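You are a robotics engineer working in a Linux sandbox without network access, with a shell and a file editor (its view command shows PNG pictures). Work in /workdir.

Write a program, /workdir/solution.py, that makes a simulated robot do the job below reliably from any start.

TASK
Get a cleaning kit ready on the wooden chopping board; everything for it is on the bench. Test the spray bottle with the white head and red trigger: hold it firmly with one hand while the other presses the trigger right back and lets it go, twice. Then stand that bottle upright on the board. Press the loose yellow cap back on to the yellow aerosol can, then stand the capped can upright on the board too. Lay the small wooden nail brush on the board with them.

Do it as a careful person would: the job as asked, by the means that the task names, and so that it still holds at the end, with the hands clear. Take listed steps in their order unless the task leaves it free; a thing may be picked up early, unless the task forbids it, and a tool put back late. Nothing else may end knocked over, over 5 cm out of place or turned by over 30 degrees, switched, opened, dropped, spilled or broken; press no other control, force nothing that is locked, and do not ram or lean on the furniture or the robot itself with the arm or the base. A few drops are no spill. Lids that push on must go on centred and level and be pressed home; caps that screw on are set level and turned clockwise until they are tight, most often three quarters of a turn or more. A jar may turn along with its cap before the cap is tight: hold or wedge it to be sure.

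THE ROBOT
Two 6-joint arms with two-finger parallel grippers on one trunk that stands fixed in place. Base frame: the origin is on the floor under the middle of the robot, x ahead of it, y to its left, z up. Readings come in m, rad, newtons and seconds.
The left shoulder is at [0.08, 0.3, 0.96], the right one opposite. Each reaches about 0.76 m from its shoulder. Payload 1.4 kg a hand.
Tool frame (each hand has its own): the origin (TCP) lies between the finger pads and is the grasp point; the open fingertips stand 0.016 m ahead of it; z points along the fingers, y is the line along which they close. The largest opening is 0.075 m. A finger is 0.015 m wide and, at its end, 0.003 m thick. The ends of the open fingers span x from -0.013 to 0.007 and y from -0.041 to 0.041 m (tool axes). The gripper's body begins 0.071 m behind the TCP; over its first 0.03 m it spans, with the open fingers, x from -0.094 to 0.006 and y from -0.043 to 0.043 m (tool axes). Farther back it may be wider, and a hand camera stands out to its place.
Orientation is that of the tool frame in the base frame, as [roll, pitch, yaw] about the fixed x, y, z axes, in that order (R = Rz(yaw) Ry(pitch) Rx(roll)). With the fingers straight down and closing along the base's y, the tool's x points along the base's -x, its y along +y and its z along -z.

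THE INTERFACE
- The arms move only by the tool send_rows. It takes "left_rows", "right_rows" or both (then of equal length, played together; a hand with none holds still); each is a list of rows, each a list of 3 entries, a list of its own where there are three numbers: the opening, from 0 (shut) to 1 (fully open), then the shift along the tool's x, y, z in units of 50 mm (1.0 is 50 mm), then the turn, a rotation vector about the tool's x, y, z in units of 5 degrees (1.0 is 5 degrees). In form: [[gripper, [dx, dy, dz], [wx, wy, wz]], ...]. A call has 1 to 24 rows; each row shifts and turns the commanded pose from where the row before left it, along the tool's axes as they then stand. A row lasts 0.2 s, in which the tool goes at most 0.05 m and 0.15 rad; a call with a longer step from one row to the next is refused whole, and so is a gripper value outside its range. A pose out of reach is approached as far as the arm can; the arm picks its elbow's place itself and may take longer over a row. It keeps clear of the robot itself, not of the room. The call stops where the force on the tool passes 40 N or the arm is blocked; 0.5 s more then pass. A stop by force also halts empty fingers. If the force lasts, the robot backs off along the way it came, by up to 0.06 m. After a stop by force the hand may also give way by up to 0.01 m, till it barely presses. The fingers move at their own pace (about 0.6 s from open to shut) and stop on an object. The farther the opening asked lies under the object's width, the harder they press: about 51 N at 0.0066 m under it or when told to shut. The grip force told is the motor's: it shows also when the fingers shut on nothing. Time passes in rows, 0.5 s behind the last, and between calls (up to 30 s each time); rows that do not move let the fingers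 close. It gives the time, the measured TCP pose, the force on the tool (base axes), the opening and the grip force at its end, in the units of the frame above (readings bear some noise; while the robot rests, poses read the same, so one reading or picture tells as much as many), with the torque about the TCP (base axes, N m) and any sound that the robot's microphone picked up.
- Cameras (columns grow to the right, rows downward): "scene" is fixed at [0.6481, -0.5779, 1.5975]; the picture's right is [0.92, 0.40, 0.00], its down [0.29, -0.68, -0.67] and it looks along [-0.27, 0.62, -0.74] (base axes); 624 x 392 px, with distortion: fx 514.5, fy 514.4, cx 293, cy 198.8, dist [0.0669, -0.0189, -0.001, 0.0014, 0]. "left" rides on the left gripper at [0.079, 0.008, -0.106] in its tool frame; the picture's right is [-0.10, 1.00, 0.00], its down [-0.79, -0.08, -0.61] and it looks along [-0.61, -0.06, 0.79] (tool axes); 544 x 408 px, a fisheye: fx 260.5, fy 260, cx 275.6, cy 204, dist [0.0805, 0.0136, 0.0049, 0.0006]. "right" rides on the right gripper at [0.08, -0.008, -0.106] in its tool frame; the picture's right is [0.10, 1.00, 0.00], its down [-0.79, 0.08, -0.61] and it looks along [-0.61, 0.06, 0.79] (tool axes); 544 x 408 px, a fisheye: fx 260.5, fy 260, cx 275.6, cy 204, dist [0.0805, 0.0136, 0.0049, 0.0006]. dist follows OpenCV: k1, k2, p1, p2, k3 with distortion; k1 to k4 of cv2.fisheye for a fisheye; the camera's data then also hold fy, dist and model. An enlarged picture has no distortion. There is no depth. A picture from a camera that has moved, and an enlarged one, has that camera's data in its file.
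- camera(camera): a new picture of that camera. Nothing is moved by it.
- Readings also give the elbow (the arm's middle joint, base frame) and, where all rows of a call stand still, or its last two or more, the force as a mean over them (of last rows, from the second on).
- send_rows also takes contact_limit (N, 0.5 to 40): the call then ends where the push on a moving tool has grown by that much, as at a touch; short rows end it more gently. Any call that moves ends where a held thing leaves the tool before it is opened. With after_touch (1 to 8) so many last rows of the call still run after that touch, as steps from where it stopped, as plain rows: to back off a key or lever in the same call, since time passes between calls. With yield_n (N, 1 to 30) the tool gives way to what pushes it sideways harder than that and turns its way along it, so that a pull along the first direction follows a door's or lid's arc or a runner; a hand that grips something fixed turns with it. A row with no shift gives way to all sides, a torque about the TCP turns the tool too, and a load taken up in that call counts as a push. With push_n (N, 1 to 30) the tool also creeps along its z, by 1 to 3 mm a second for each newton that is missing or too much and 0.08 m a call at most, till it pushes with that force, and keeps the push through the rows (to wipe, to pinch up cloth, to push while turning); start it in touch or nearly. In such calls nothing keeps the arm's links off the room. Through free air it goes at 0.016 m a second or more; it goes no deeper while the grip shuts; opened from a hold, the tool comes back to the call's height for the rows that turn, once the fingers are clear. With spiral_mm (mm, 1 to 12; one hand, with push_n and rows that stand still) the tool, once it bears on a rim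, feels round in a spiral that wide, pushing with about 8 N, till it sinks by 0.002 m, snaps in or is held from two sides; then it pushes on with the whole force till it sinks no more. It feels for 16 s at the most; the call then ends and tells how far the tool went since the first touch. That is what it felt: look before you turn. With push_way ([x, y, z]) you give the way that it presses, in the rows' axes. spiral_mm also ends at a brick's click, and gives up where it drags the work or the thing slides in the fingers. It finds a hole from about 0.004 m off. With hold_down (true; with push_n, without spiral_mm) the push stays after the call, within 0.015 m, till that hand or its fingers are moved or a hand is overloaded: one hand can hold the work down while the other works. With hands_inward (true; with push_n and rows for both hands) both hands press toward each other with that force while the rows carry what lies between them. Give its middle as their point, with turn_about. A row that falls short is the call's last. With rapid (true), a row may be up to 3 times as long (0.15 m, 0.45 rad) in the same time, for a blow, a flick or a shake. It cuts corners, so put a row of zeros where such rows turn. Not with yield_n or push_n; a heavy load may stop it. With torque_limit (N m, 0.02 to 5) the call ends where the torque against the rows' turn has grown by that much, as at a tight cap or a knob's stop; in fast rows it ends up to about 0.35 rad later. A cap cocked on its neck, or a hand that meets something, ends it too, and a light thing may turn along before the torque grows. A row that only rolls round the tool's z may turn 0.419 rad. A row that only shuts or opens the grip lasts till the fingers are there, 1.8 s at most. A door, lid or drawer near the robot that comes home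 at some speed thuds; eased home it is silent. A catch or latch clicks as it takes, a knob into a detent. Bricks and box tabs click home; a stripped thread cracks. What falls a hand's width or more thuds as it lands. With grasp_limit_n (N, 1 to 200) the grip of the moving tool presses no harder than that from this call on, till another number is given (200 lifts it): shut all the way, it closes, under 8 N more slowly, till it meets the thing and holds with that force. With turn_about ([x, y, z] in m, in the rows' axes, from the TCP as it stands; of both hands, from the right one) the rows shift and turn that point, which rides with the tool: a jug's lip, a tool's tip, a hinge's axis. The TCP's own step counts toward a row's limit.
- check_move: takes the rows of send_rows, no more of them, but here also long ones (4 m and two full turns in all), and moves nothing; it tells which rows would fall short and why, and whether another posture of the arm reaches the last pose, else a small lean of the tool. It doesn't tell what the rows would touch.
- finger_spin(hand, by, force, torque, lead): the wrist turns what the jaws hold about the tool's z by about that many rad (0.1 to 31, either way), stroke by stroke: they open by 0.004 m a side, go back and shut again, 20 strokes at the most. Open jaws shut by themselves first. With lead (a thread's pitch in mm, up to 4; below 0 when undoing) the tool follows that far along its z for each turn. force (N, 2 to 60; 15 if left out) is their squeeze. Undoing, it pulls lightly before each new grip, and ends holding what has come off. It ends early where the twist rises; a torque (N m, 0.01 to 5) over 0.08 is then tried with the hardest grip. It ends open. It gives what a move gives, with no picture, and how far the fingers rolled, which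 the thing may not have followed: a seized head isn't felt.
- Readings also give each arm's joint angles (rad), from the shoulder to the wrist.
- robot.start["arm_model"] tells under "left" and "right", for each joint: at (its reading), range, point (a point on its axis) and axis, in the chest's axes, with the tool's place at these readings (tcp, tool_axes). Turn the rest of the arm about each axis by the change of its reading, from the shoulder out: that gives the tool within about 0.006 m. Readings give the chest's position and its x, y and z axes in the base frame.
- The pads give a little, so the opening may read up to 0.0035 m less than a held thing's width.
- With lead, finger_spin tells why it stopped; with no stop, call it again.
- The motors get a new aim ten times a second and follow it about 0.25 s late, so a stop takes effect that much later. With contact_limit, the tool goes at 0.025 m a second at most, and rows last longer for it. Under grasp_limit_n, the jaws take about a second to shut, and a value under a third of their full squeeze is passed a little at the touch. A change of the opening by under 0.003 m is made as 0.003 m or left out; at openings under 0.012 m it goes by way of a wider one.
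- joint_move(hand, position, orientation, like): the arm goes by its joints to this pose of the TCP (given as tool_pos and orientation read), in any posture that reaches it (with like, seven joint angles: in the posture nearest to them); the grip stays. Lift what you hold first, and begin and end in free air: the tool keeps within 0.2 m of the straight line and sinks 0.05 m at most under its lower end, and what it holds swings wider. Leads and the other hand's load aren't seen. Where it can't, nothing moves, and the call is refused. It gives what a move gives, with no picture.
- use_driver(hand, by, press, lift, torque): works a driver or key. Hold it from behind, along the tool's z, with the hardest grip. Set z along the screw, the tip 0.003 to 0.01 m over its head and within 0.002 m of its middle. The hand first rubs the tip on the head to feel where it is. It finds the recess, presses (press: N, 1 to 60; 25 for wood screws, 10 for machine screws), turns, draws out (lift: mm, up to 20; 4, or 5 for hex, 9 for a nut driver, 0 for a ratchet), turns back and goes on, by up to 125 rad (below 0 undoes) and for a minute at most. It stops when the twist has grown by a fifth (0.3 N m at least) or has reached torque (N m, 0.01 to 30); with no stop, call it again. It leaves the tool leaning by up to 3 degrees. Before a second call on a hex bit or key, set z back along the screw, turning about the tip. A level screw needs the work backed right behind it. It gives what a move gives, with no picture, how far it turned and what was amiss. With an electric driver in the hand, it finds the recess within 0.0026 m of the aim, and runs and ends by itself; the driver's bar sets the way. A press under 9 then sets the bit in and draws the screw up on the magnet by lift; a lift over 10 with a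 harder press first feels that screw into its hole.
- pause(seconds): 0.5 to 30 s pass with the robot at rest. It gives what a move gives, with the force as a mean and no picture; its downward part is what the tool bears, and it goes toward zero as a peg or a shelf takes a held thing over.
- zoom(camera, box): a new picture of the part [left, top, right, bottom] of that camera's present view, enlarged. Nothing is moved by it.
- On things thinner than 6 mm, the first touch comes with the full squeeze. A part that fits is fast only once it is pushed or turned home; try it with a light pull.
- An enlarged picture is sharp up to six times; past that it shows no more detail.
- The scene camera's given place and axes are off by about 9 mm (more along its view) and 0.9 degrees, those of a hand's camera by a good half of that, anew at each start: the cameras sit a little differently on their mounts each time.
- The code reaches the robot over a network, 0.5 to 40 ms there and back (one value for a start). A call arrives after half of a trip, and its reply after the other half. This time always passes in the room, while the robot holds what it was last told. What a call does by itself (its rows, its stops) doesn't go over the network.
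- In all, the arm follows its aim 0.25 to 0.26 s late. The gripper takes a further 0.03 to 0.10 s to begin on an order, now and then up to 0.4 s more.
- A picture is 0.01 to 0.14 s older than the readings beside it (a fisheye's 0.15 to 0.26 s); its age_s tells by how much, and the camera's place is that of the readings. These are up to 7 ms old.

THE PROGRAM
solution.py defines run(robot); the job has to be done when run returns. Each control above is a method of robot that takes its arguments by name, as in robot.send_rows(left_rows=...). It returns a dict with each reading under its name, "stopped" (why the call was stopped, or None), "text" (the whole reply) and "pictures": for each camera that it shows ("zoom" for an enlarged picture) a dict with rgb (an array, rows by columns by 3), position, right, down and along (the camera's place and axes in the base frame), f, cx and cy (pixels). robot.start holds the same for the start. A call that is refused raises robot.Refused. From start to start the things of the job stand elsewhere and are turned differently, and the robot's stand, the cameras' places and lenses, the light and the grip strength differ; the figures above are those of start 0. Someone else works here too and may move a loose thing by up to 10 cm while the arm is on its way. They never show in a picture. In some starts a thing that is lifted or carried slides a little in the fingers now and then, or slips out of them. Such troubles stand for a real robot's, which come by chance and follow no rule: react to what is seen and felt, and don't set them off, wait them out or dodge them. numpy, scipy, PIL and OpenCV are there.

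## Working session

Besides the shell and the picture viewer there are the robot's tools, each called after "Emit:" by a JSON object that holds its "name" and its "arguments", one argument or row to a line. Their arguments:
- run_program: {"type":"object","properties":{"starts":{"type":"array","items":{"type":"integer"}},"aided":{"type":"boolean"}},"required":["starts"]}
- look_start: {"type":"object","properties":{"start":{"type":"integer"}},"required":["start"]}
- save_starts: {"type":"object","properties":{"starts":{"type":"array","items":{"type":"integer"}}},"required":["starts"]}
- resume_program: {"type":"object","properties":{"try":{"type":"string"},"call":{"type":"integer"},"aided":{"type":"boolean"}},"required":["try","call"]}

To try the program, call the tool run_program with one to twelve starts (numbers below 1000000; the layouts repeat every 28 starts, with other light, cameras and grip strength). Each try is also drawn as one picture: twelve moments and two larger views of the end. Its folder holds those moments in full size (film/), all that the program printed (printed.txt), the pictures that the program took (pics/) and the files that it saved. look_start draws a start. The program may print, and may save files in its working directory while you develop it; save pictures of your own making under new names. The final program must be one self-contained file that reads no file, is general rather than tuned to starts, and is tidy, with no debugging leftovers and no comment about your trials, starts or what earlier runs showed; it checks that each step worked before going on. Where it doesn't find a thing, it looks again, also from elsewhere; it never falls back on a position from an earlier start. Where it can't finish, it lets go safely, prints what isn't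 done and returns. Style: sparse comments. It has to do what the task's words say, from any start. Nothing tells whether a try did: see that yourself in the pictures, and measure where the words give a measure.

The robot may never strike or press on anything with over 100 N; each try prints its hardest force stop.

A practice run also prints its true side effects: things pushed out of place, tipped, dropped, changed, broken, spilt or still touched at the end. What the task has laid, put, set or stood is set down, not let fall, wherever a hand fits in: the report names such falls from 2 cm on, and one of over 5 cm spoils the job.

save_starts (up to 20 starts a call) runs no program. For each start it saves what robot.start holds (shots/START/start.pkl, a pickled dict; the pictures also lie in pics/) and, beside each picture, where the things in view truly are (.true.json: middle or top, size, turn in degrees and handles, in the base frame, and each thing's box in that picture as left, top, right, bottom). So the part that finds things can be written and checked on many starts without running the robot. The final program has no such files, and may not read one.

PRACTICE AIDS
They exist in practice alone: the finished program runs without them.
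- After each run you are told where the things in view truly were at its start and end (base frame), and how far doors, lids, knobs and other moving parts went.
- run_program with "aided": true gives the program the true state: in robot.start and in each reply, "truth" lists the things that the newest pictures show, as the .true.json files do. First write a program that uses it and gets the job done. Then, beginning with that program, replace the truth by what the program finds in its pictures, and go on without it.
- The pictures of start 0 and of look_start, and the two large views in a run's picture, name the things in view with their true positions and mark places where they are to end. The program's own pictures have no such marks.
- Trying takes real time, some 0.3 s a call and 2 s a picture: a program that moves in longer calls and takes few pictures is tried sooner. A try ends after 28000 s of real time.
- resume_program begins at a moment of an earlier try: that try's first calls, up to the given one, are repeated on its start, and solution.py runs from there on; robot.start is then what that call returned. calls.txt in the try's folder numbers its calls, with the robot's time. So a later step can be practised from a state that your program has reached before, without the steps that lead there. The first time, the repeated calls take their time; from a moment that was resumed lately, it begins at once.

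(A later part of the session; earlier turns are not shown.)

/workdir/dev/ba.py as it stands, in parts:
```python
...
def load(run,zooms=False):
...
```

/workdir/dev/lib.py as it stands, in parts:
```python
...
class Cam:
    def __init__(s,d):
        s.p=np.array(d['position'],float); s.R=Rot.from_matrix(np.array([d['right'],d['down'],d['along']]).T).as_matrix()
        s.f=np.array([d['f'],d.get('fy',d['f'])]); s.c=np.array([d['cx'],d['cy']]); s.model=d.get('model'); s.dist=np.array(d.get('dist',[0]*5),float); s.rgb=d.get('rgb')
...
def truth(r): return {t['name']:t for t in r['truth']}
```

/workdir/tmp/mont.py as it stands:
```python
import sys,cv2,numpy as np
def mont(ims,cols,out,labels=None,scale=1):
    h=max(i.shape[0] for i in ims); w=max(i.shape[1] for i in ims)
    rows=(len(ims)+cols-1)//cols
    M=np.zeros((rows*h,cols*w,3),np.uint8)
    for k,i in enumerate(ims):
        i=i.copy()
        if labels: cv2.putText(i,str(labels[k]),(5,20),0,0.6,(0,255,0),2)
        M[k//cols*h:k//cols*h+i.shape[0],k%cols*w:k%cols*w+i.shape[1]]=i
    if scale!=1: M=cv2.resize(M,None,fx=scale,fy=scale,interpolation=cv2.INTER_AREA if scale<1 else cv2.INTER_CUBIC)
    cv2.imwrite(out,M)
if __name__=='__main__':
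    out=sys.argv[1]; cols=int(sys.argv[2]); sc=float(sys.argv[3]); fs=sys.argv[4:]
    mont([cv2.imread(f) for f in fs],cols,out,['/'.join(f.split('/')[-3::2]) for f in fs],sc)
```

```bash
cd /workdir; mkdir -p src; cat > src/a_core.py <<'E'
"""Gets the cleaning kit ready: tests the spray bottle, caps the can, and puts both and the brush on the board."""
import cv2
import numpy as np
from scipy.linalg import block_diag
from scipy.sparse import coo_matrix
from scipy.sparse.csgraph import connected_components
from scipy.spatial.transform import Rotation

X, Y, Z = np.eye(3)


# ---------------------------------------------------------------- geometry

def unit(v):
    return v / (np.linalg.norm(v, axis=-1, keepdims=True) + 1e-12)


def turn(vector):
    return Rotation.from_rotvec(vector).as_matrix()


def turn_vector(matrix):
    return Rotation.from_matrix(matrix).as_rotvec()


def cross_matrix(v):
    return np.cross(np.eye(3), v[..., None, :])


def bearing(v):
    return np.degrees(np.arctan2(v[1], v[0]))


def wrap(degrees, period=360):
    return (degrees + period / 2) % period - period / 2


class Pose:
    def __init__(self, p=(0, 0, 0), R=np.eye(3)):
        self.p, self.R = np.array(p, float), np.array(R, float)

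    def __matmul__(self, other):
        return Pose(self(other.p), self.R @ other.R)

    def __call__(self, points):
        return np.asarray(points) @ self.R.T + self.p

    def inverse(self):
        return Pose(-self.R.T @ self.p, self.R.T)

    def local(self, points):
        return (np.asarray(points) - self.p) @ self.R

    def moved(self, shift, rotation=(0, 0, 0)):
        return Pose(self.p + shift, turn(rotation) @ self.R)

    def back(self, distance):
        return self.moved(-distance * self.R[:, 2])

    def toward(self, other, part):
        return self.moved(part * (other.p - self.p), part * turn_vector(other.R @ self.R.T))

    def gap(self, other):
        return np.linalg.norm(other.p - self.p), np.linalg.norm(turn_vector(other.R @ self.R.T))

    @property
    def yaw(self):
        return bearing(self.R[:, 0])

    @property
    def tilt(self):
        return np.degrees(np.arccos(np.clip(self.R[2, 2], -1, 1)))


def upright(p, yaw=0.0):
    return Pose(p, turn(Z * np.radians(yaw)))


def pointing(heading, dip, roll=0.0):
    """Tool axes for fingers that point along a heading and dip below the level (degrees)."""
    return turn(Z * np.radians(heading)) @ turn(Y * np.radians(90 + dip)) @ turn(Z * np.radians(roll))


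# ---------------------------------------------------------------- arms

LINKS = np.array([[.02, 0, 0], [0, 0, .264], [-.06, 0, .245], [0, 0, .074], [0, 0, 0], [.0445, 0, .166]])
AXES = np.array([Z, Y, Y, Y, -X, Z])
LOWEST = np.array([-2.5, -1.53, .45, -1.53, -1.53, -2.05])
HIGHEST = np.array([2.5, 2.05, 3.0, 1.53, 1.53, 2.05])
STIFFNESS = np.array([80, 80, 80, 10, 10, 10.])
FRICTION = np.array([.004, .010, .011, .008, .006, .006])  # how far a moving joint trails its aim
FULL_OPENING = .075


def chain(base, q):
    """Places and axes of the links, for any array of postures."""
    q = np.asarray(q)
    p, R, places, frames = base + np.zeros(q.shape[:-1] + (3,)), np.eye(3), [], []
    for j, (axis, link) in enumerate(zip(AXES, LINKS)):
        K, angle = cross_matrix(axis), q[..., j, None, None]
        R = R @ (np.eye(3) + np.sin(angle) * K + (1 - np.cos(angle)) * (K @ K))
        places.append(p)
        frames.append(R)
        p = p + R @ link
    return places + [p], frames + [R]


class Arm:
    """One arm: its kinematics, its errors as far as they are known, and its last readings."""

    def __init__(self, name, start):
        self.name, self.side = name, 1 if name == "left" else -1
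        self.base = np.array([.06, .3 * self.side, .96])
        self.offsets, self.play, self.mount_error = np.zeros((3, 6))
        self.read(start)
        self.command, self.opening = self.reading, 1.0
        self.given_mounts = []
        self.held, self.grasp = None, None

    def read(self, reply):
        angles = reply[f"{self.name}_orientation"]
        self.reading = Pose(reply[f"{self.name}_tool_pos"], Rotation.from_euler("xyz", angles).as_matrix())
        self.width = reply[f"{self.name}_gripper_width"]
        self.force = np.array(reply.get(f"{self.name}_mean force", reply[f"{self.name}_contact_force"]))

    def forward(self, q):
        places, frames = chain(self.base, q)
        return Pose(places[-1], frames[-1])

    def posture(self, pose):
        """Joint angles for a tool pose; out of reach, the elbow comes out straight."""
        wrist = pose.p - pose.R @ LINKS[5] - self.base
        swing = np.arctan2(wrist[1], wrist[0])
        c, s = np.cos(swing), np.sin(swing)
        x, _, z = pose.R.T @ [[c, -s, 0], [s, c, 0], [0, 0, 1]]
        dip = np.arctan2(-z[2], z[0])
        x0 = np.array([-np.sin(dip), 0, -np.cos(dip)])
        out = np.hypot(*wrist[:2]) - LINKS[0, 0] - LINKS[3, 2] * np.cos(dip)
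        up = wrist[2] + LINKS[3, 2] * np.sin(dip)
        upper, fore = np.linalg.norm(LINKS[1:3], axis=1)
        bend = np.arccos(np.clip((out ** 2 + up ** 2 - upper ** 2 - fore ** 2) / (2 * upper * fore), -1, 1))
        shoulder = np.arctan2(out, up) - np.arctan2(fore * np.sin(bend), upper + fore * np.cos(bend))
        elbow = bend - np.arctan2(LINKS[2, 0], LINKS[2, 2])
        return np.array([swing, shoulder, elbow, dip + np.pi / 2 - shoulder - elbow,
                         np.arcsin(np.clip(z[1], -1, 1)), np.arctan2(np.cross(x0, x) @ z, x0 @ x)])

    def slack(self, pose):
        """How far the nearest joint stays from its end; below zero the pose is out of reach."""
        q = self.posture(pose) - self.offsets
        return min((q - LOWEST).min(), (HIGHEST - q).min())

    def jacobian(self, q, point):
        places, frames = chain(self.base, q)
        axes = np.array([R @ axis for R, axis in zip(frames, AXES)])
        return np.c_[np.cross(axes, point - np.array(places[:6])), axes].T

    @property
    def q(self):
        return self.posture(self.reading) + self.offsets + self.play

    @property
    def pose(self):
        return self.forward(self.q)

    @property
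    def given_mount(self):
        return Pose(np.mean([m.p for m in self.given_mounts], axis=0),
                    Rotation.from_matrix([m.R for m in self.given_mounts]).mean().as_matrix())

    @property
    def mount(self):
        return self.given_mount @ Pose(self.mount_error[:3], turn(self.mount_error[3:]))

    def lean(self, q, push=(0, 0, 0)):
        """How far the soft joints must be aimed past q to bear the load and give this push."""
        tool = self.forward(q)
        torque = self.jacobian(q, tool.p)[:3].T @ push
        if self.held:
            middle = (tool @ self.grasp)(self.held.middle)
            torque = torque + self.jacobian(q, middle)[2] * self.held.weight
        return torque / STIFFNESS

    def aim_for(self, q):
        return self.forward(q - self.offsets - self.play)

    @property
    def aimed(self):
        return self.posture(self.command) + self.offsets + self.play


# ---------------------------------------------------------------- cameras

class View:
    """A picture, with the lens and the best known pose of its camera."""

    def __init__(self, picture, arm=None):
        self.rgb, self.arm = np.ascontiguousarray(picture["rgb"]), arm
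        axes = np.array([picture["right"], picture["down"], picture["along"]]).T
        self.given = self.pose = Pose(picture["position"], Rotation.from_matrix(axes).as_matrix())
        self.f = np.array([picture["f"], picture.get("fy", picture["f"])])
        self.centre = np.array([picture["cx"], picture["cy"]])
        self.fisheye = picture.get("model") == "fisheye"
        self.dist = np.array(picture.get("dist", np.zeros(5)), float)
        self.size = np.array(self.rgb.shape[1::-1])
        self.play = np.zeros(6)

    def update(self):
        """Places a hand's camera by the arm's errors; gives how its pose changes with them."""
        arm = self.arm
        q = arm.posture(self.given @ arm.given_mount.inverse()) + arm.offsets + self.play
        self.pose = arm.forward(q) @ arm.mount
        return arm.jacobian(q, self.pose.p), block_diag(self.pose.R, self.pose.R)

    def project(self, points):
        x, y, z = np.moveaxis(self.pose.local(points), -1, 0)
        k = self.dist
        if self.fisheye:
            r = np.hypot(x, y) + 1e-12
            angle = np.minimum(np.arctan2(r, z), 1.7)
            scale = angle * np.polyval([*k[::-1], 1], angle ** 2) / r
            u, v = x * scale, y * scale
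        else:
            x, y = x / np.maximum(z, .005), y / np.maximum(z, .005)
            r2 = np.minimum(x * x + y * y, 1)
            scale = 1 + r2 * (k[0] + r2 * (k[1] + r2 * k[4]))
            u = x * scale + 2 * k[2] * x * y + k[3] * (r2 + 2 * x * x)
            v = y * scale + 2 * k[3] * x * y + k[2] * (r2 + 2 * y * y)
        return np.stack([u, v], axis=-1) * self.f + self.centre

    def rays(self, pixels):
        """Lines of sight in the camera's own axes."""
        undistort = cv2.fisheye.undistortPoints if self.fisheye else cv2.undistortPoints
        flat = undistort(((pixels - self.centre) / self.f)[:, None], np.eye(3), self.dist)[:, 0]
        return unit(np.c_[flat, np.ones(len(flat))])

    def find_features(self):
        grey = cv2.cvtColor(self.rgb, cv2.COLOR_RGB2GRAY)
        gripper = cv2.morphologyEx(np.uint8(self.rgb.max(axis=2) < 70), cv2.MORPH_OPEN, np.ones((5, 5)))
        gripper[:int(.4 * len(gripper))] = 0
        keys, marks = cv2.SIFT_create(1300, contrastThreshold=.012).detectAndCompute(
            grey, 1 - cv2.dilate(gripper, np.ones((13, 13))))
        if len(keys) < 2:
            keys, marks = [cv2.KeyPoint(*self.centre, 1)] * 2, np.ones((2, 128), np.float32)
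        self.pixels = np.array([key.pt for key in keys]) - .25
        self.marks = np.sqrt(marks / marks.sum(axis=1, keepdims=True))
        self.sights = self.rays(self.pixels)


def best_pairs(likeness):
    j = likeness.argmax(axis=1)
    i = np.arange(len(j))
    second, first = np.partition(likeness, -2, axis=1)[:, -2:].T
    keep = (likeness.argmax(axis=0)[j] == i) & (1 - first < .64 * (1 - second)) & (first > .85)
    return i[keep], j[keep]


def match(a, b):
    likeness = a.marks @ b.marks.T
    planes = unit(np.cross(a.sights @ a.pose.R.T, b.pose.p - a.pose.p))
    likeness[np.abs(np.float32(planes) @ np.float32(b.pose.R @ b.sights.T)) > .25] = 0
    i, j = best_pairs(likeness)
    keep = np.linalg.norm(a.pixels[i] - b.pixels[j], axis=1) > 2
    i, j = i[keep], j[keep]
    if len(i) >= 15:
        _, keep = cv2.findEssentialMat(a.sights[i, :2] / a.sights[i, 2:], b.sights[j, :2] / b.sights[j, 2:],
                                       np.eye(3), cv2.USAC_ACCURATE, .999, .005)
        if keep is not None and keep.sum() >= 15:
            return i[keep[:, 0] > 0], j[keep[:, 0] > 0]
    return i[:0], j[:0]


def sight_errors(points, places, axes, sights, f):
    """Misses in pixels, and how they change with the points and with the cameras' poses."""
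    across = unit(np.cross(sights, Y))
    basis = f * np.stack([across, np.cross(sights, across)], axis=1) @ np.swapaxes(axes, -1, -2)
    depth = np.linalg.norm(points - places, axis=1)
    way = unit(points - places)
    miss = basis @ way[..., None]
    by_point = (basis - miss * way[:, None]) / depth[:, None, None]
    return miss, by_point, np.concatenate([-by_point, basis @ cross_matrix(way)], axis=2), depth


def sum_by(index, values, shape):
    total = np.zeros(shape + values.shape[1:])
    np.add.at(total, index, values)
    return total


class Landmarks:
    """Points of the room seen by both hands. Adjusting them calibrates the joints and the cameras' mounts."""

    ARM_SPREAD = [.01, .01, .01, .05, .05, .05, .005, .005, .01, .007, .007, .007]
    PLAY_SPREAD = np.array([.003, .003, .003, .004, .004, .004])

    def __init__(self, views, arms):
        for view in views:
            view.find_features()
        first = np.cumsum([0] + [len(view.pixels) for view in views])
        links = np.hstack([np.array(match(views[a], views[b])) + first[[a, b], None]
                           for a in range(len(views)) for b in range(a)])
        labels = connected_components(coo_matrix((np.ones(links.shape[1]), links), (first[-1],) * 2), False)[1]
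        used = np.bincount(labels)[labels] > 1
        if used.sum() < 300:
            raise Unfinished("too few landmarks to calibrate the arms by")
        seer = np.repeat(np.arange(len(views)), np.diff(first))[used]
        point = np.unique(labels[used], return_inverse=True)[1]
        points, miss, spread = self.adjust(views, arms, seer, point, np.vstack([v.sights for v in views])[used])
        sure = (np.bincount(point, miss < 1) >= 3) & (spread < .03)
        kept = sure[point] & (miss < 1)
        self.points, self.marks = points[point[kept]], np.vstack([v.marks for v in views])[used][kept]
        self.cloud = points[sure & (spread < .005)]

    def adjust(self, views, arms, seer, point, sights):
        n, m = point.max() + 1, len(views)
        spread = np.r_[self.ARM_SPREAD * 2, np.tile(self.PLAY_SPREAD, m)]
        errors, points = np.zeros(len(spread)), None
        for step in range(28):
            by_error = np.zeros((m, 6, len(errors)))
            for i, view in enumerate(views):
                a, own = 12 * arms.index(view.arm), slice(24 + 6 * i, 30 + 6 * i)
                view.arm.offsets, view.arm.mount_error, view.play = errors[a:a + 6], errors[a + 6:a + 12], errors[own]
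                by_joint, by_mount = view.update()
                by_error[i, :, a:a + 12], by_error[i, :, own] = np.c_[by_joint, by_mount], by_joint
            by_error = by_error.reshape(6 * m, -1)
            places, axes = np.array([v.pose.p for v in views])[seer], np.array([v.pose.R for v in views])[seer]
            if points is None:
                way = axes @ sights[..., None]
                off_line = np.eye(3) - .997 * way @ way.mT
                points = np.linalg.solve(sum_by(point, off_line, (n,)),
                                         sum_by(point, off_line @ (places[..., None] + .7 * way), (n,)))[..., 0]
            miss, by_point, by_pose, depth = sight_errors(points[point], places, axes, sights, views[0].f[0])
            scale = max(.7, 25 * .75 ** step)
            weight = 3 / (scale ** 2 + miss.mT @ miss)
            damping = 2 * np.eye(3) / depth[:, None, None] ** 2
            point_cov = np.linalg.inv(sum_by(point, weight * by_point.mT @ by_point + damping, (n,)))
            point_slope = sum_by(point, weight * by_point.mT @ miss, (n,))
            coupling = sum_by((point, seer), weight * by_pose.mT @ by_point, (n, m)).reshape(n, 6 * m, 3)
            gain = coupling @ point_cov
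            curve = block_diag(*sum_by(seer, weight * by_pose.mT @ by_pose, (m,)))
            curve -= np.tensordot(gain, coupling, ([0, 2], [0, 2]))
            slope = sum_by(seer, weight * by_pose.mT @ miss, (m,)).ravel() - (gain @ point_slope).sum(axis=0)[:, 0]
            change = -np.linalg.solve(by_error.T @ curve @ by_error + np.diag(spread ** -2),
                                      by_error.T @ slope + errors / spread ** 2)
            shift = -(point_cov @ (point_slope + coupling.mT @ (by_error @ change)[:, None]))[..., 0]
            errors = errors + change
            points += shift / np.maximum(1, np.linalg.norm(shift, axis=1, keepdims=True) / .2)
        return points, np.linalg.norm(miss[..., 0], axis=1), np.sqrt(np.trace(point_cov, axis1=1, axis2=2))

    def locate(self, view):
        """Corrects a new view for the joints' play."""
        view.update()
        view.find_features()
        expected = unit(view.pose.local(self.points))
        ahead = np.flatnonzero(expected[:, 2] > .4)
        if len(ahead) < 20:
            return
        likeness = view.marks @ self.marks[ahead].T
        likeness[np.float32(view.sights) @ np.float32(expected[ahead].T) < np.cos(.03)] = 0
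        i = np.flatnonzero(likeness.max(axis=1) > .9)
        points = self.points[ahead[likeness[i].argmax(axis=1)]]
        if len(i) < 15:
            return
        for scale in (4, 2, 1, 1, .8, .8):
            by_joint, _ = view.update()
            miss, _, by_pose, _ = sight_errors(points, view.pose.p, view.pose.R, view.sights[i], view.f[0])
            J, weight = by_pose @ by_joint, 1 / (scale ** 2 + miss.mT @ miss)
            view.play = view.play - np.linalg.solve(
                (weight * J.mT @ J).sum(axis=0) + np.diag(self.PLAY_SPREAD ** -2),
                (weight * J.mT @ miss).sum(axis=0)[:, 0] + view.play / self.PLAY_SPREAD ** 2)
        view.update()


class Unfinished(Exception):
    """A step can't be done."""
E
cat > src/c_motion.py <<'E'


# ---------------------------------------------------------------- moving

SURVEY = [(.31, .30, .99, 0, 68, 0), (.30, .44, 1.03, 42, 47, 0), (.36, .42, 1.17, 22, 43, 0),
          (.33, .30, 1.16, 0, 54, 45), (.45, .27, 1.19, 22, 45, -35), (.40, .18, 1.18, 20, 50, 0),
          (.29, .13, 1.07, -5, 48, 0), (.29, .27, 1.13, 18, 54, 0)]


class Body:
    """Moves the arms in true coordinates and takes their pictures."""

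    def __init__(self, robot):
        self.robot = robot
        self.arms = self.left, self.right = [Arm(name, robot.start) for name in ("left", "right")]
        self.landmarks = None
        self.heard = ""

    def send(self, aims, rest=0, **options):
        """Plays commanded poses, {arm: poses}; tells why it was stopped, if it was."""
        count = max(map(len, aims.values())) + rest
        aims = {arm: (poses + (poses[-1:] or [arm.command]) * count)[:count] for arm, poses in aims.items()}
        for first in range(0, count, 24):
            ways = {arm: [arm.command] + poses[first:first + 24] for arm, poses in aims.items()}
            rows = {f"{arm.name}_rows": [[arm.opening, (a.local(b.p) / .05).tolist(),
                                          (np.degrees(turn_vector(a.R.T @ b.R)) / 5).tolist()]
                                         for a, b in zip(way, way[1:])] for arm, way in ways.items()}
            reply = self.robot.send_rows(**rows, **options)
            self.heard += reply["text"]
            for arm in self.arms:
                arm.read(reply)
            for arm, way in ways.items():
                arm.command = way[-1]
            if reply["stopped"]:
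                return reply["stopped"]
        return None

    def line(self, arm, start, goal):
        distance, angle = start.gap(goal)
        count = int(max(distance / .01, angle / .05)) + 2
        return np.array([arm.posture(start.toward(goal, part)) for part in np.linspace(0, 1, count)])

    def aims_along(self, arm, path, speed):
        """Commanded poses that take an arm through these postures, allowing for load and friction."""
        poses = [arm.forward(q) for q in path]
        steps = np.array([a.gap(b) for a, b in zip(poses, poses[1:])]) / [.2 * speed, min(.09, .9 * speed)]
        time = np.r_[0, np.cumsum(steps.max(axis=1) + 1e-6)]
        part = np.linspace(0, 1, int(time[-1]) + 3)
        eased = time[-1] * (part - .45 * np.sin(2 * np.pi * part) / (2 * np.pi))
        qs = np.array([np.interp(eased, time, joint) for joint in path.T]).T
        aims, lead = [], np.clip(arm.aimed - arm.q - arm.lean(arm.q), -FRICTION, FRICTION)
        for before, q in zip(qs, qs[1:]):
            lead = np.clip(lead + 4 * (q - before), -FRICTION, FRICTION)
            aims += steps_to(aims[-1] if aims else arm.command, arm.aim_for(q + lead + arm.lean(q)))
        return aims

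    def follow(self, paths, speed=.15, rest=0):
        return self.send({arm: self.aims_along(arm, path, speed) for arm, path in paths.items()}, rest)

    def straight(self, arm, goal, speed=.06, rest=0):
        return self.follow({arm: self.line(arm, arm.pose, goal)}, speed, rest)

    def settle(self, arm, goal, within=.0015, tries=4):
        wanted = arm.posture(goal)
        for _ in range(tries):
            distance, angle = arm.pose.gap(goal)
            if distance < within and angle < 10 * within:
                break
            error = wanted - arm.q
            lead = np.sign(error) * (arm.aimed - arm.q - arm.lean(arm.q))
            take_up = np.sign(error) * np.maximum(.6 * FRICTION - lead, 0) * (np.abs(error) > .002)
            self.send({arm: steps_to(arm.command, arm.aim_for(arm.aimed + error + take_up))})

    def grip(self, arm, width, **options):
        arm.opening = float(np.clip(width / FULL_OPENING, 0, 1))
        self.send({arm: []}, rest=2, **options)

    def look(self, arm):
        view = View(self.robot.camera(camera=arm.name)["pictures"][arm.name], arm)
        if self.landmarks:
            self.landmarks.locate(view)
            arm.play = view.play
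        else:
            arm.given_mounts.append(arm.reading.inverse() @ view.given)
        view.readings = [(a, a.reading, a.width) for a in self.arms]
        return view

    def enlarge(self, view, points, border=12):
        pixels = view.project(points)
        low, high = np.clip([pixels.min(axis=0) - border, pixels.max(axis=0) + border], 0, view.size)
        if (high - low).min() < border:
            return view
        reply = self.robot.zoom(camera=view.arm.name, box=[int(v) for v in (*low, *high)])
        close = View(reply["pictures"]["zoom"], view.arm)
        close.pose, close.readings = view.pose, view.readings
        return close

    def survey(self):
        views = []
        for x, y, z, inward, dip, roll in SURVEY:
            self.follow({arm: self.line(arm, arm.pose, Pose([x, arm.side * y, z],
                                                            pointing(-arm.side * inward, dip, -arm.side * roll)))
                         for arm in self.arms}, rest=1)
            views += [self.look(arm) for arm in self.arms]
        self.landmarks = Landmarks(views, self.arms)
        return views


def steps_to(start, goal):
    distance, angle = start.gap(goal)
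    count = int(max(distance / .048, angle / .145)) + 1
    return [start.toward(goal, (i + 1) / count) for i in range(count)]
E
cat > dev/build.sh <<'E'
cd /workdir; cat src/*.py > dev/main.py
E
cat > dev/harness.py <<'E'
import sys,pickle,time,io,traceback,contextlib,numpy as np
np.set_printoptions(precision=4,suppress=True,linewidth=200)
class Rec:
    def __init__(s,robot,n=0): s.r=robot; s.n=n; s.start=robot.start; s.Refused=robot.Refused; s.truth={}; s.log=[]; s.note(robot.start); s.t=0
    def note(s,r):
        for t in r.get('truth',[]): s.truth[t['name']]=t
    def __getattr__(s,n):
        if n.startswith('__'): raise AttributeError(n)
        def f(**k):
            s.n+=1; r=getattr(s.r,n)(**k); s.note(r); s.t=r.get('t',s.t)
            s.log.append((s.n,n,k,{a:b for a,b in r.items() if a!='pictures'}))
            if n not in('camera','zoom'):
                extra=[l for l in r['text'].split('\n') if not l.startswith(('t:','left_','right_','chest')) and 'allow a turn' not in l]
                if extra: print('   !!',s.n,extra)
            return r
        return f
def save(obj,name):
    b=getattr(obj,'body',obj) if not isinstance(obj,dict) else obj['body']
    r=b.robot; b.robot=None
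    try: pickle.dump(obj,open(name,'wb'))
    finally: b.robot=r
def wrap(fn):
    def run(robot):
        r=Rec(robot); t=time.time()
        with open('out.txt','w',buffering=1) as f, contextlib.redirect_stdout(f):
            try: fn(r)
            except Exception: traceback.print_exc(file=f); print('EXC',file=sys.__stdout__)
            print('real',round(time.time()-t))
        pickle.dump(r.log,open('log.pkl','wb'))
        print(open('out.txt').read()[-150:])
    return run
E
sh dev/build.sh
cat > solution.py <<'E'
import sys; sys.path.insert(0,'/workdir/dev')
from main import *
import harness
@harness.wrap
def run(robot):
    B=Body(robot); V=B.survey(); T=robot.truth; L,R=B.arms
    for a in B.arms: print(a.offsets,a.mount_error)
    Zs=[]
    def go(a,p,o):
        g=Pose(p,pointing(*o)); assert a.slack(g)>0,(p,o)
        B.straight(a,g,.15); e=[(a.pose.p-g.p)*1e3]
        for i in range(3): B.settle(a,g,.0008,1); e.append((a.pose.p-g.p)*1e3)
        B.send({a:[]},1); v=B.look(a); print(np.round(e,1).tolist(),'play',(a.play*1e3).round(1)); return v
    def box(n,lo,hi,r):
        t=T[n];return np.array([[t['centre'][0]+i*r,t['centre'][1]+j*r,t['foot_top_z'][0]+k] for i,j in((1,0),(-1,0),(0,1),(0,-1)) for k in(lo,hi)])
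    def zo(v,tag,P): Zs.append((tag,B.enlarge(v,P,5)))
    b=np.array(T['citrus spray bottle']['centre']); c=np.array(T['wood polish can']['centre'])
    go(R,[.32,-.42,1.10],(20,40))
    v=go(R,[b[0]-.03,b[1]-.22,1.07],(62,10)); zo(v,'bottle',box('citrus spray bottle',0,.245,.05));zo(v,'head',box('citrus spray bottle',.13,.245,.05)); zo(v,'cap',box('can cap',0,.04,.03)); zo(v,'can',box('wood polish can',0,.24,.03));zo(v,'cantop',box('wood polish can',.18,.24,.03))
    v=go(R,[.42,-.36,1.09],(35,20)); zo(v,'bottle',box('citrus spray bottle',0,.245,.05));zo(v,'head',box('citrus spray bottle',.13,.245,.05));zo(v,'cantop',box('wood polish can',.18,.24,.03))
    v=go(R,[.38,b[1]-.01,1.11],(0,20)); zo(v,'bottle',box('citrus spray bottle',0,.245,.05));zo(v,'head',box('citrus spray bottle',.13,.245,.05));zo(v,'cantop',box('wood polish can',.18,.24,.03))
    v=go(L,[.57,.13,1.09],(-88,5)); zo(v,'bottle',box('citrus spray bottle',0,.245,.05));zo(v,'head',box('citrus spray bottle',.13,.245,.05));zo(v,'cantop',box('wood polish can',.18,.24,.03))
    hand=lambda: R.pose(np.array([[x,y,z] for x in(-.1,.09) for y in(-.05,.05) for z in(-.2,.02)]))
    go(R,[.38,-.15,1.16],(0,20));go(R,[.52,-.14,1.22],(0,0))
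    v=go(L,[.46,.10,1.28],(-80,5)); zo(v,'hand',hand())
    go(R,[.52,-.18,1.22],(0,0,90));v=B.look(L); zo(v,'hand',hand())
    go(R,[.52,-.14,1.22],(0,0));go(R,[.52,-.1,1.22],(0,0,-90));v=B.look(L); zo(v,'hand',hand())
    harness.save(dict(body=B,V=V,Z=Zs,T=T),'data.pkl')
E
cd dev; python3 - <<'E'
from main import *
import pickle
d=pickle.load(open('../shots/0/start.pkl','rb'));a=Arm('right',d);l=Arm('left',d)
for x,y,z,i,dp,r in SURVEY:
    g=Pose([x,-y,z],pointing(i,dp,r));print(a.slack(g).round(2),a.posture(g).round(2),a.forward(a.posture(g)).gap(g))
print(pointing(0,90).round(2), a.slack(Pose([.578,-.35,1.07],pointing(62,10))),l.slack(Pose([.57,.13,1.09],pointing(-88,5))),l.slack(Pose([.46,.1,1.28],pointing(-80,5))))
E
```

```text
0.52 [ 0.   -0.27  2.02  1.01  0.    0.  ] (np.float64(1.2412670766236366e-16), np.float64(7.832704852120503e-17))
0.09 [-0.82 -0.03  1.71  1.44  0.75 -1.55] (np.float64(5.551115123125783e-17), np.float64(4.842290647445226e-16))
0.05 [-0.62  0.04  1.11  1.48  0.67 -0.82] (np.float64(0.0), np.float64(2.778369918105117e-16))
0.15 [-0.16 -0.23  1.38  1.38  0.09  0.66] (np.float64(5.551115123125783e-17), np.float64(2.8483146386979614e-16))
0.25 [ 0.07  0.13  0.97  1.28  0.22 -0.84] (np.float64(1.6653345369377348e-16), np.float64(3.2496249300993227e-16))
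0.15 [ 0.34  0.13  0.94  1.38  0.01 -0.01] (np.float64(2.3055512673781017e-16), np.float64(2.2768964832415126e-16))
0.39 [ 0.86 -0.24  1.76  1.14 -0.57  0.8 ] (np.float64(0.0), np.float64(2.331760708863618e-16))
0.2 [ 0.06 -0.38  1.57  1.33  0.15 -0.2 ] (np.float64(2.2887833992611187e-16), np.float64(1.012482573448629e-16))
[[-1.  0.  0.]
 [ 0.  1.  0.]
 [-0.  0. -1.]] 0.15526703498703687 0.012662416374443042 0.25617235895129653
```

```bash
cd /workdir; sed -i 's/(-88,5)/(-83,5)/' solution.py
```

```text
(no output)
```

Emit:
{"name": "run_program", "arguments": {
  "starts": [4],
  "aided": true
}}

```text
start 4: the program ran to its end; ended at 89 s after 103 calls; force stops 0; side effects: none; picture: runs/007_start4/film.png
truly, at the start (base frame, m): citrus spray bottle middle [0.579, -0.135, 0.958], turned 0.0 degrees; citrus spray trigger middle [0.563, -0.135, 1.056], turned to -0.0 degrees (shut 0.0, open 19.0); board top [0.551, 0.115, 0.88], turned -90.0 degrees; wood polish can middle [0.478, -0.104, 0.968], turned -109.0 degrees; nail brush middle [0.534, 0.395, 0.875], turned 6.0 degrees; can cap middle [0.493, -0.215, 0.878], turned -90.0 degrees; wooden board middle [0.551, 0.115, 0.869], turned -90.0 degrees; bench left drawer middle [0.612, 0.341, 0.733], slid to 0.0 (shut 0.0, open 0.32); wood polish button middle [0.478, -0.104, 1.086], slid to -0.0 (shut 0.0, open 0.003); wooden spoon middle [0.566, -0.535, 0.866], turned -90.0 degrees; spray head middle [0.591, -0.135, 0.988], turned 0.0 degrees; bench middle drawer middle [0.616, -0.109, 0.733], slid to 0.0 (shut 0.0, open 0.32); lot card middle [0.76, -0.368, 0.858], turned -101.0 degrees; bench right drawer middle [0.62, -0.559, 0.733], slid to 0.0 (shut 0.0, open 0.32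); dinner plate middle [0.79, 0.217, 0.87], turned -90.0 degrees
truly, at the end (base frame, m): citrus spray bottle middle [0.579, -0.135, 0.958], turned 0.0 degrees; citrus spray trigger middle [0.563, -0.135, 1.056], turned to -0.0 degrees (shut 0.0, open 19.0); board top [0.551, 0.115, 0.88], turned -90.0 degrees; wood polish can middle [0.478, -0.104, 0.968], turned -109.0 degrees; nail brush middle [0.534, 0.395, 0.875], turned 6.0 degrees; wood polish button middle [0.478, -0.104, 1.086], slid to -0.0 (shut 0.0, open 0.003); spray head middle [0.591, -0.135, 0.988], turned 0.0 degrees; can cap middle [0.493, -0.215, 0.878], turned -90.0 degrees; wooden board middle [0.551, 0.115, 0.869], turned -90.0 degrees; slate middle [0.792, -0.033, 0.862], turned -90.0 degrees
truly, parts that move: citrus spray trigger turns from 0 (shut) to 19 (open) degrees: -0 at the start, -0 to -0 on the way, -0 at the end; bench left drawer slides from 0 (shut) to 320 (open) mm: 0 at the start, 0 to 0 on the way, 0 at the end; wood polish button slides from 0 (shut) to 3 (open) mm: -0 at the start, -0 to -0 on the way, -0 at the end; bench middle drawer slides from 0 (shut) to 320 (open) mm: 0 at the start, 0 to 0 on the way, 0 at the end; bench right drawer slides from 0 (shut) to 320 (open) mm: 0 at the start, 0 to 0 on the way, 0 at the end
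 -0.7]] play [0. 0. 0. 0. 0. 0.]
[[-0.2, -1.0, -3.1], [-0.6, 1.2, -0.6], [0.7, -0.1, -1.4], [-0.1, 0.7, 0.8]] play [4.4 3.9 5.8 6.7 4.1 3.9]
real 124
```

```bash
cd /workdir; D=$(ls -d runs/* | tail -1); cat $D/out.txt; python3 - <<E
import sys,pickle; sys.path[:0]=['dev','tmp']
from main import *
from mont import mont
d=pickle.load(open('$D/data.pkl','rb'))
mont([v.rgb[::-1,::-1,::-1] for t,v in d['Z']],6,'tmp/m0.png',[f'{i} {t}' for i,(t,v) in enumerate(d['Z'])],.6)
print([(v.size.tolist(),v.f[0]) for t,v in d['Z']])
E
```

```text
[-0.0178  0.0075  0.0114  0.0437  0.0143  0.0402] [-0.0043 -0.0016  0.0034 -0.0027 -0.0023  0.0005]
[-0.0178  0.005   0.0019  0.0767  0.0049 -0.0233] [ 0.0039 -0.0026 -0.0132  0.002   0.0067  0.0034]
[[0.2, 0.6, -1.6], [1.1, -2.2, 0.1], [0.9, -0.9, -0.5], [-0.3, 0.6, -0.5]] play [-1.6 -1.1  1.9  1.  -2.4 -1.4]
[[-0.7, -0.3, -0.1], [-0.7, -0.3, -0.1], [-0.7, -0.3, -0.1], [-0.7, -0.3, -0.1]] play [-5.4  3.7  1.7  0.1 -4.4  2. ]
[[-1.8, 1.4, -2.9], [-0.8, 0.4, -2.3], [0.8, -1.0, 1.5], [-0.3, -1.0, 0.3]] play [ 0.3  1.6  2.7  1.9 -0.3 -1.1]
[[0.4, 0.5, -1.5], [-0.8, 0.1, 1.1], [-1.2, 0.4, 0.5], [-0.3, -0.6, -0.7]] play [ 5.9 -1.3  4.5  2.3  1.9  1.8]
[[0.1, -0.3, 1.5], [1.7, -0.6, 3.2], [0.1, -0.7, -5.8], [-0.1, -0.4, 3.0]] play [0. 0. 0. 0. 0. 0.]
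[[0.1, 0.7, -1.5], [0.8, 1.5, 0.6], [-0.6, 0.0, -1.7], [0.2, -0.1, 0.0]] play [ 3.9 -0.   2.9  3.4  4.   0.8]
[[0.8, 0.1, -1.3], [0.0, 0.5, 2.1], [0.7, 0.1, 1.0], [0.3, 0.4, -0.5]] play [ 1.1  1.4  2.2  3.3  0.3 -2.2]
[[-1.1, -0.7, 0.9], [-0.8, -0.8, 0.5], [-0.5, -0.0, 1.2], [1.4, -0.7, -2.6]] play [0. 0. 0. 0. 0. 0.]
[[-0.3, 0.1, -1.6], [-0.2, 0.3, 0.3], [-0.2, 0.3, 0.3], [-0.2, 0.3, 0.3]] play [-1.3  3.2  5.8  6.8 -4.6  0.7]
[[-0.4, -0.5, -2.6], [0.5, 1.0, 2.2], [0.7, 0.5, -0.2], [0.7, 0.2, -0.7]] play [0. 0. 0. 0. 0. 0.]
[[-0.2, -1.0, -3.1], [-0.6, 1.2, -0.6], [0.7, -0.1, -1.4], [-0.1, 0.7, 0.8]] play [4.4 3.9 5.8 6.7 4.1 3.9]
real 124
[([544, 544], np.float64(622.2)), ([544, 544], np.float64(1122.1)), ([544, 408], np.float64(260.5)), ([544, 544], np.float64(547.1)), ([544, 544], np.float64(1718.1)), ([544, 544], np.float64(632.5)), ([544, 544], np.float64(1303.2)), ([544, 544], np.float64(2029.4)), ([544, 544], np.float64(697.5)), ([544, 544], np.float64(1073.4)), ([544, 544], np.float64(1506.6)), ([544, 544], np.float64(867.2)), ([544, 544], np.float64(1030.5)), ([544, 544], np.float64(1696.0)), ([544, 544], np.float64(457.7)), ([544, 544], np.float64(489.0)), ([544, 544], np.float64(321.4))]
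```

View /workdir/tmp/m0.png

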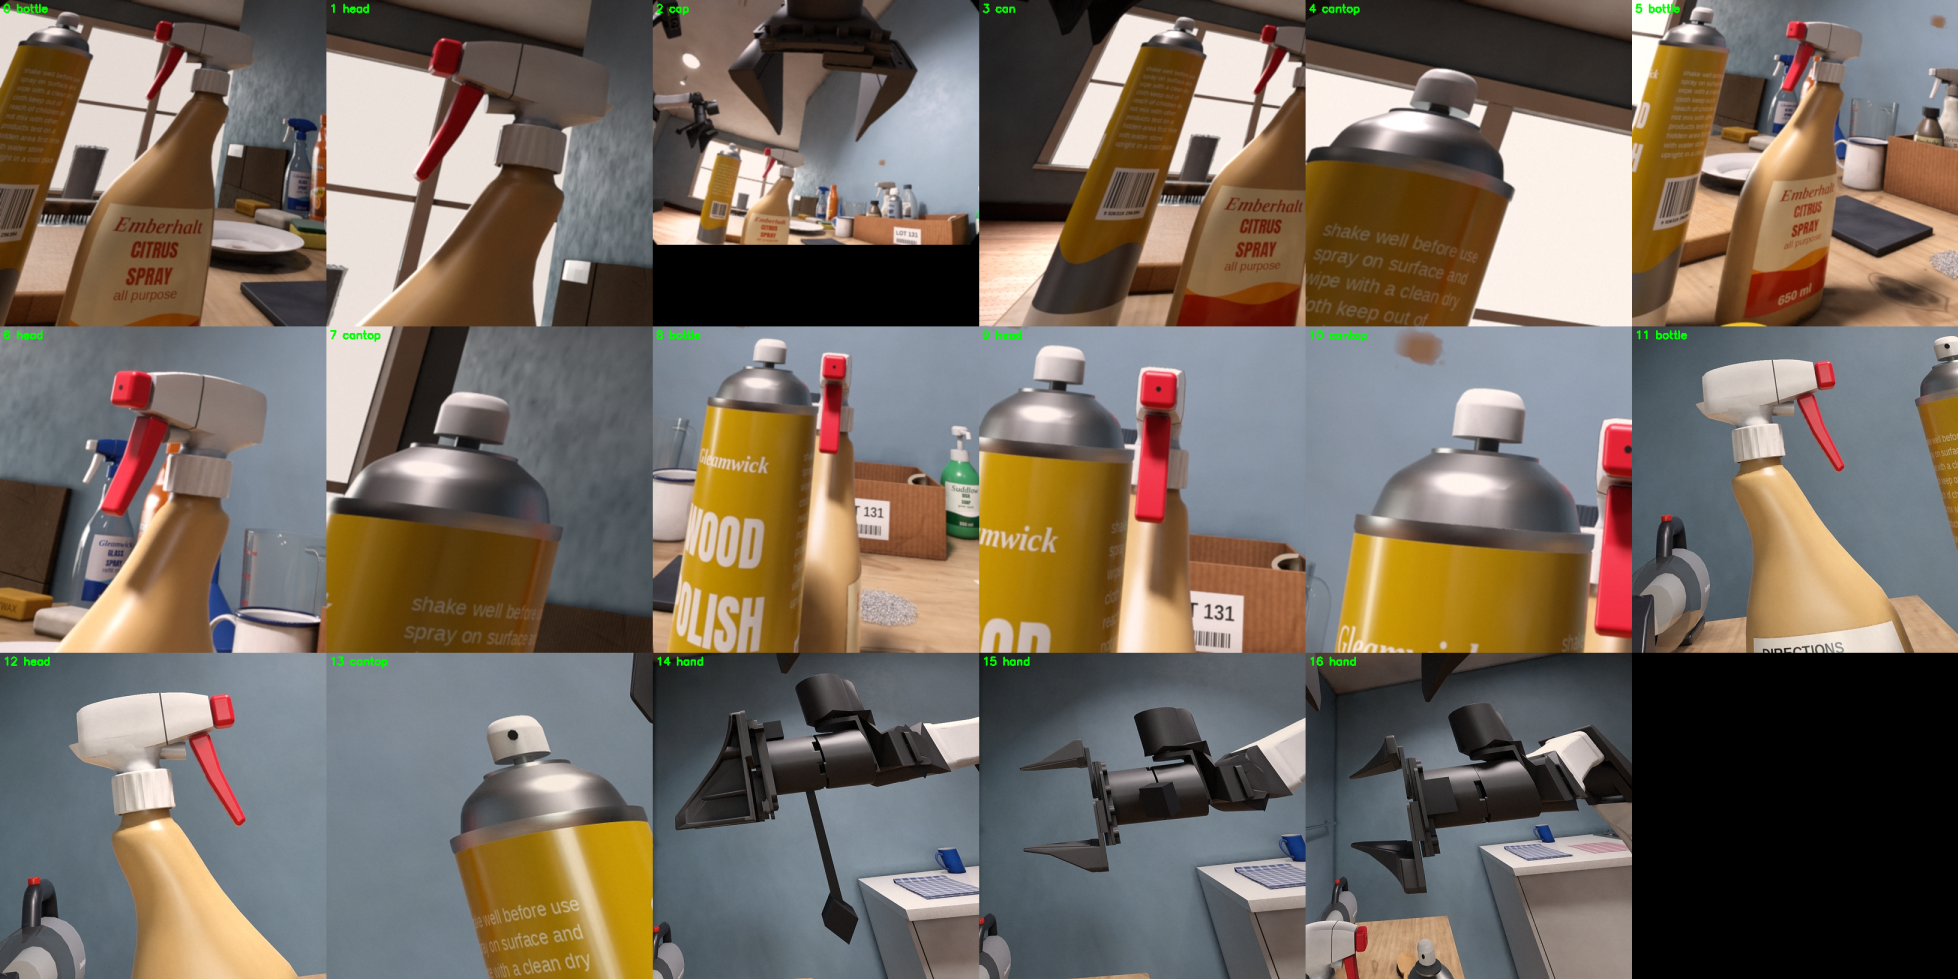

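```bash
cd /workdir; cat > dev/viz.py <<'E'
import sys,pickle; sys.path[:0]=['/workdir/dev','/workdir/tmp']
from main import *
from mont import mont
np.set_printoptions(precision=4,suppress=True,linewidth=200)
def rect(v,o,ax,ay,xr,yr,s=5,grid=10):
    xs=np.arange(xr[0],xr[1],1/s);ys=np.arange(yr[1],yr[0],-1/s)
    P=o+(xs[None,:,None]*ax+ys[:,None,None]*ay)/1e3; uv=np.float32(v.project(P))
    im=cv2.remap(v.rgb[:,:,::-1],uv[...,0],uv[...,1],cv2.INTER_CUBIC); g=im.copy()
    if not grid: return im
    for x in range(-400,400,grid):
        if xr[0]<=x<xr[1]: u=int((x-xr[0])*s); cv2.line(g,(u,0),(u,9999),(0,255,0),1)
        if yr[0]<x<=yr[1]: u=int((yr[1]-x)*s); cv2.line(g,(0,u),(9999,u),(0,255,0),1)
    im=cv2.addWeighted(im,.7,g,.3,0)
    for x in range(-400,400,grid):
        if xr[0]<=x<xr[1]: cv2.putText(im,str(x),(int((x-xr[0])*s)+1,10),0,.35,(255,255,0))
        if yr[0]<x<=yr[1]: cv2.putText(im,str(x),(0,int((yr[1]-x)*s)-1),0,.35,(255,255,0))
    return im
def hcat(ims,out):
    h=max(i.shape[0] for i in ims); cv2.imwrite(out,np.hstack([np.pad(i,((0,h-i.shape[0]),(0,4),(0,0))) for i in ims]))
def foot(t): return np.array([*t['centre'][:2],t['foot_top_z'][0]])
E
python3 - <<'E'
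import sys; sys.path[:0]=['dev']
from viz import *
d=pickle.load(open('runs/007_start4/data.pkl','rb'));T=d['T'];V=[v for t,v in d['Z']];B=d['body']
b=foot(T['citrus spray bottle']);c=foot(T['wood polish can'])
side=lambda v,p:unit(np.cross(p-v.pose.p,Z))
hcat([rect(V[12],b,X,Z,(-45,65),(120,250),6),rect(V[1],b,X,Z,(-45,65),(120,250),6),rect(V[10],c,side(V[10],c),Z,(-40,40),(170,250),7)],'tmp/m0.png')
ims=[]
for i,ax,r in ((14,0,(-130,110)),(15,1,(-90,90))):
    a,rd,w=V[i].readings[1]; t=a.forward(a.posture(rd)+a.offsets)
    V[i].rgb=np.uint8(255*(V[i].rgb/255)**.55)
    ims.append(rect(V[i],t([0,.04,0]) if ax==0 else t.p,t.R[:,2],t.R[:,ax],(-250,30),r,3.2))
hcat(ims,'tmp/m1.png')
E
```

```text
(no output)
```

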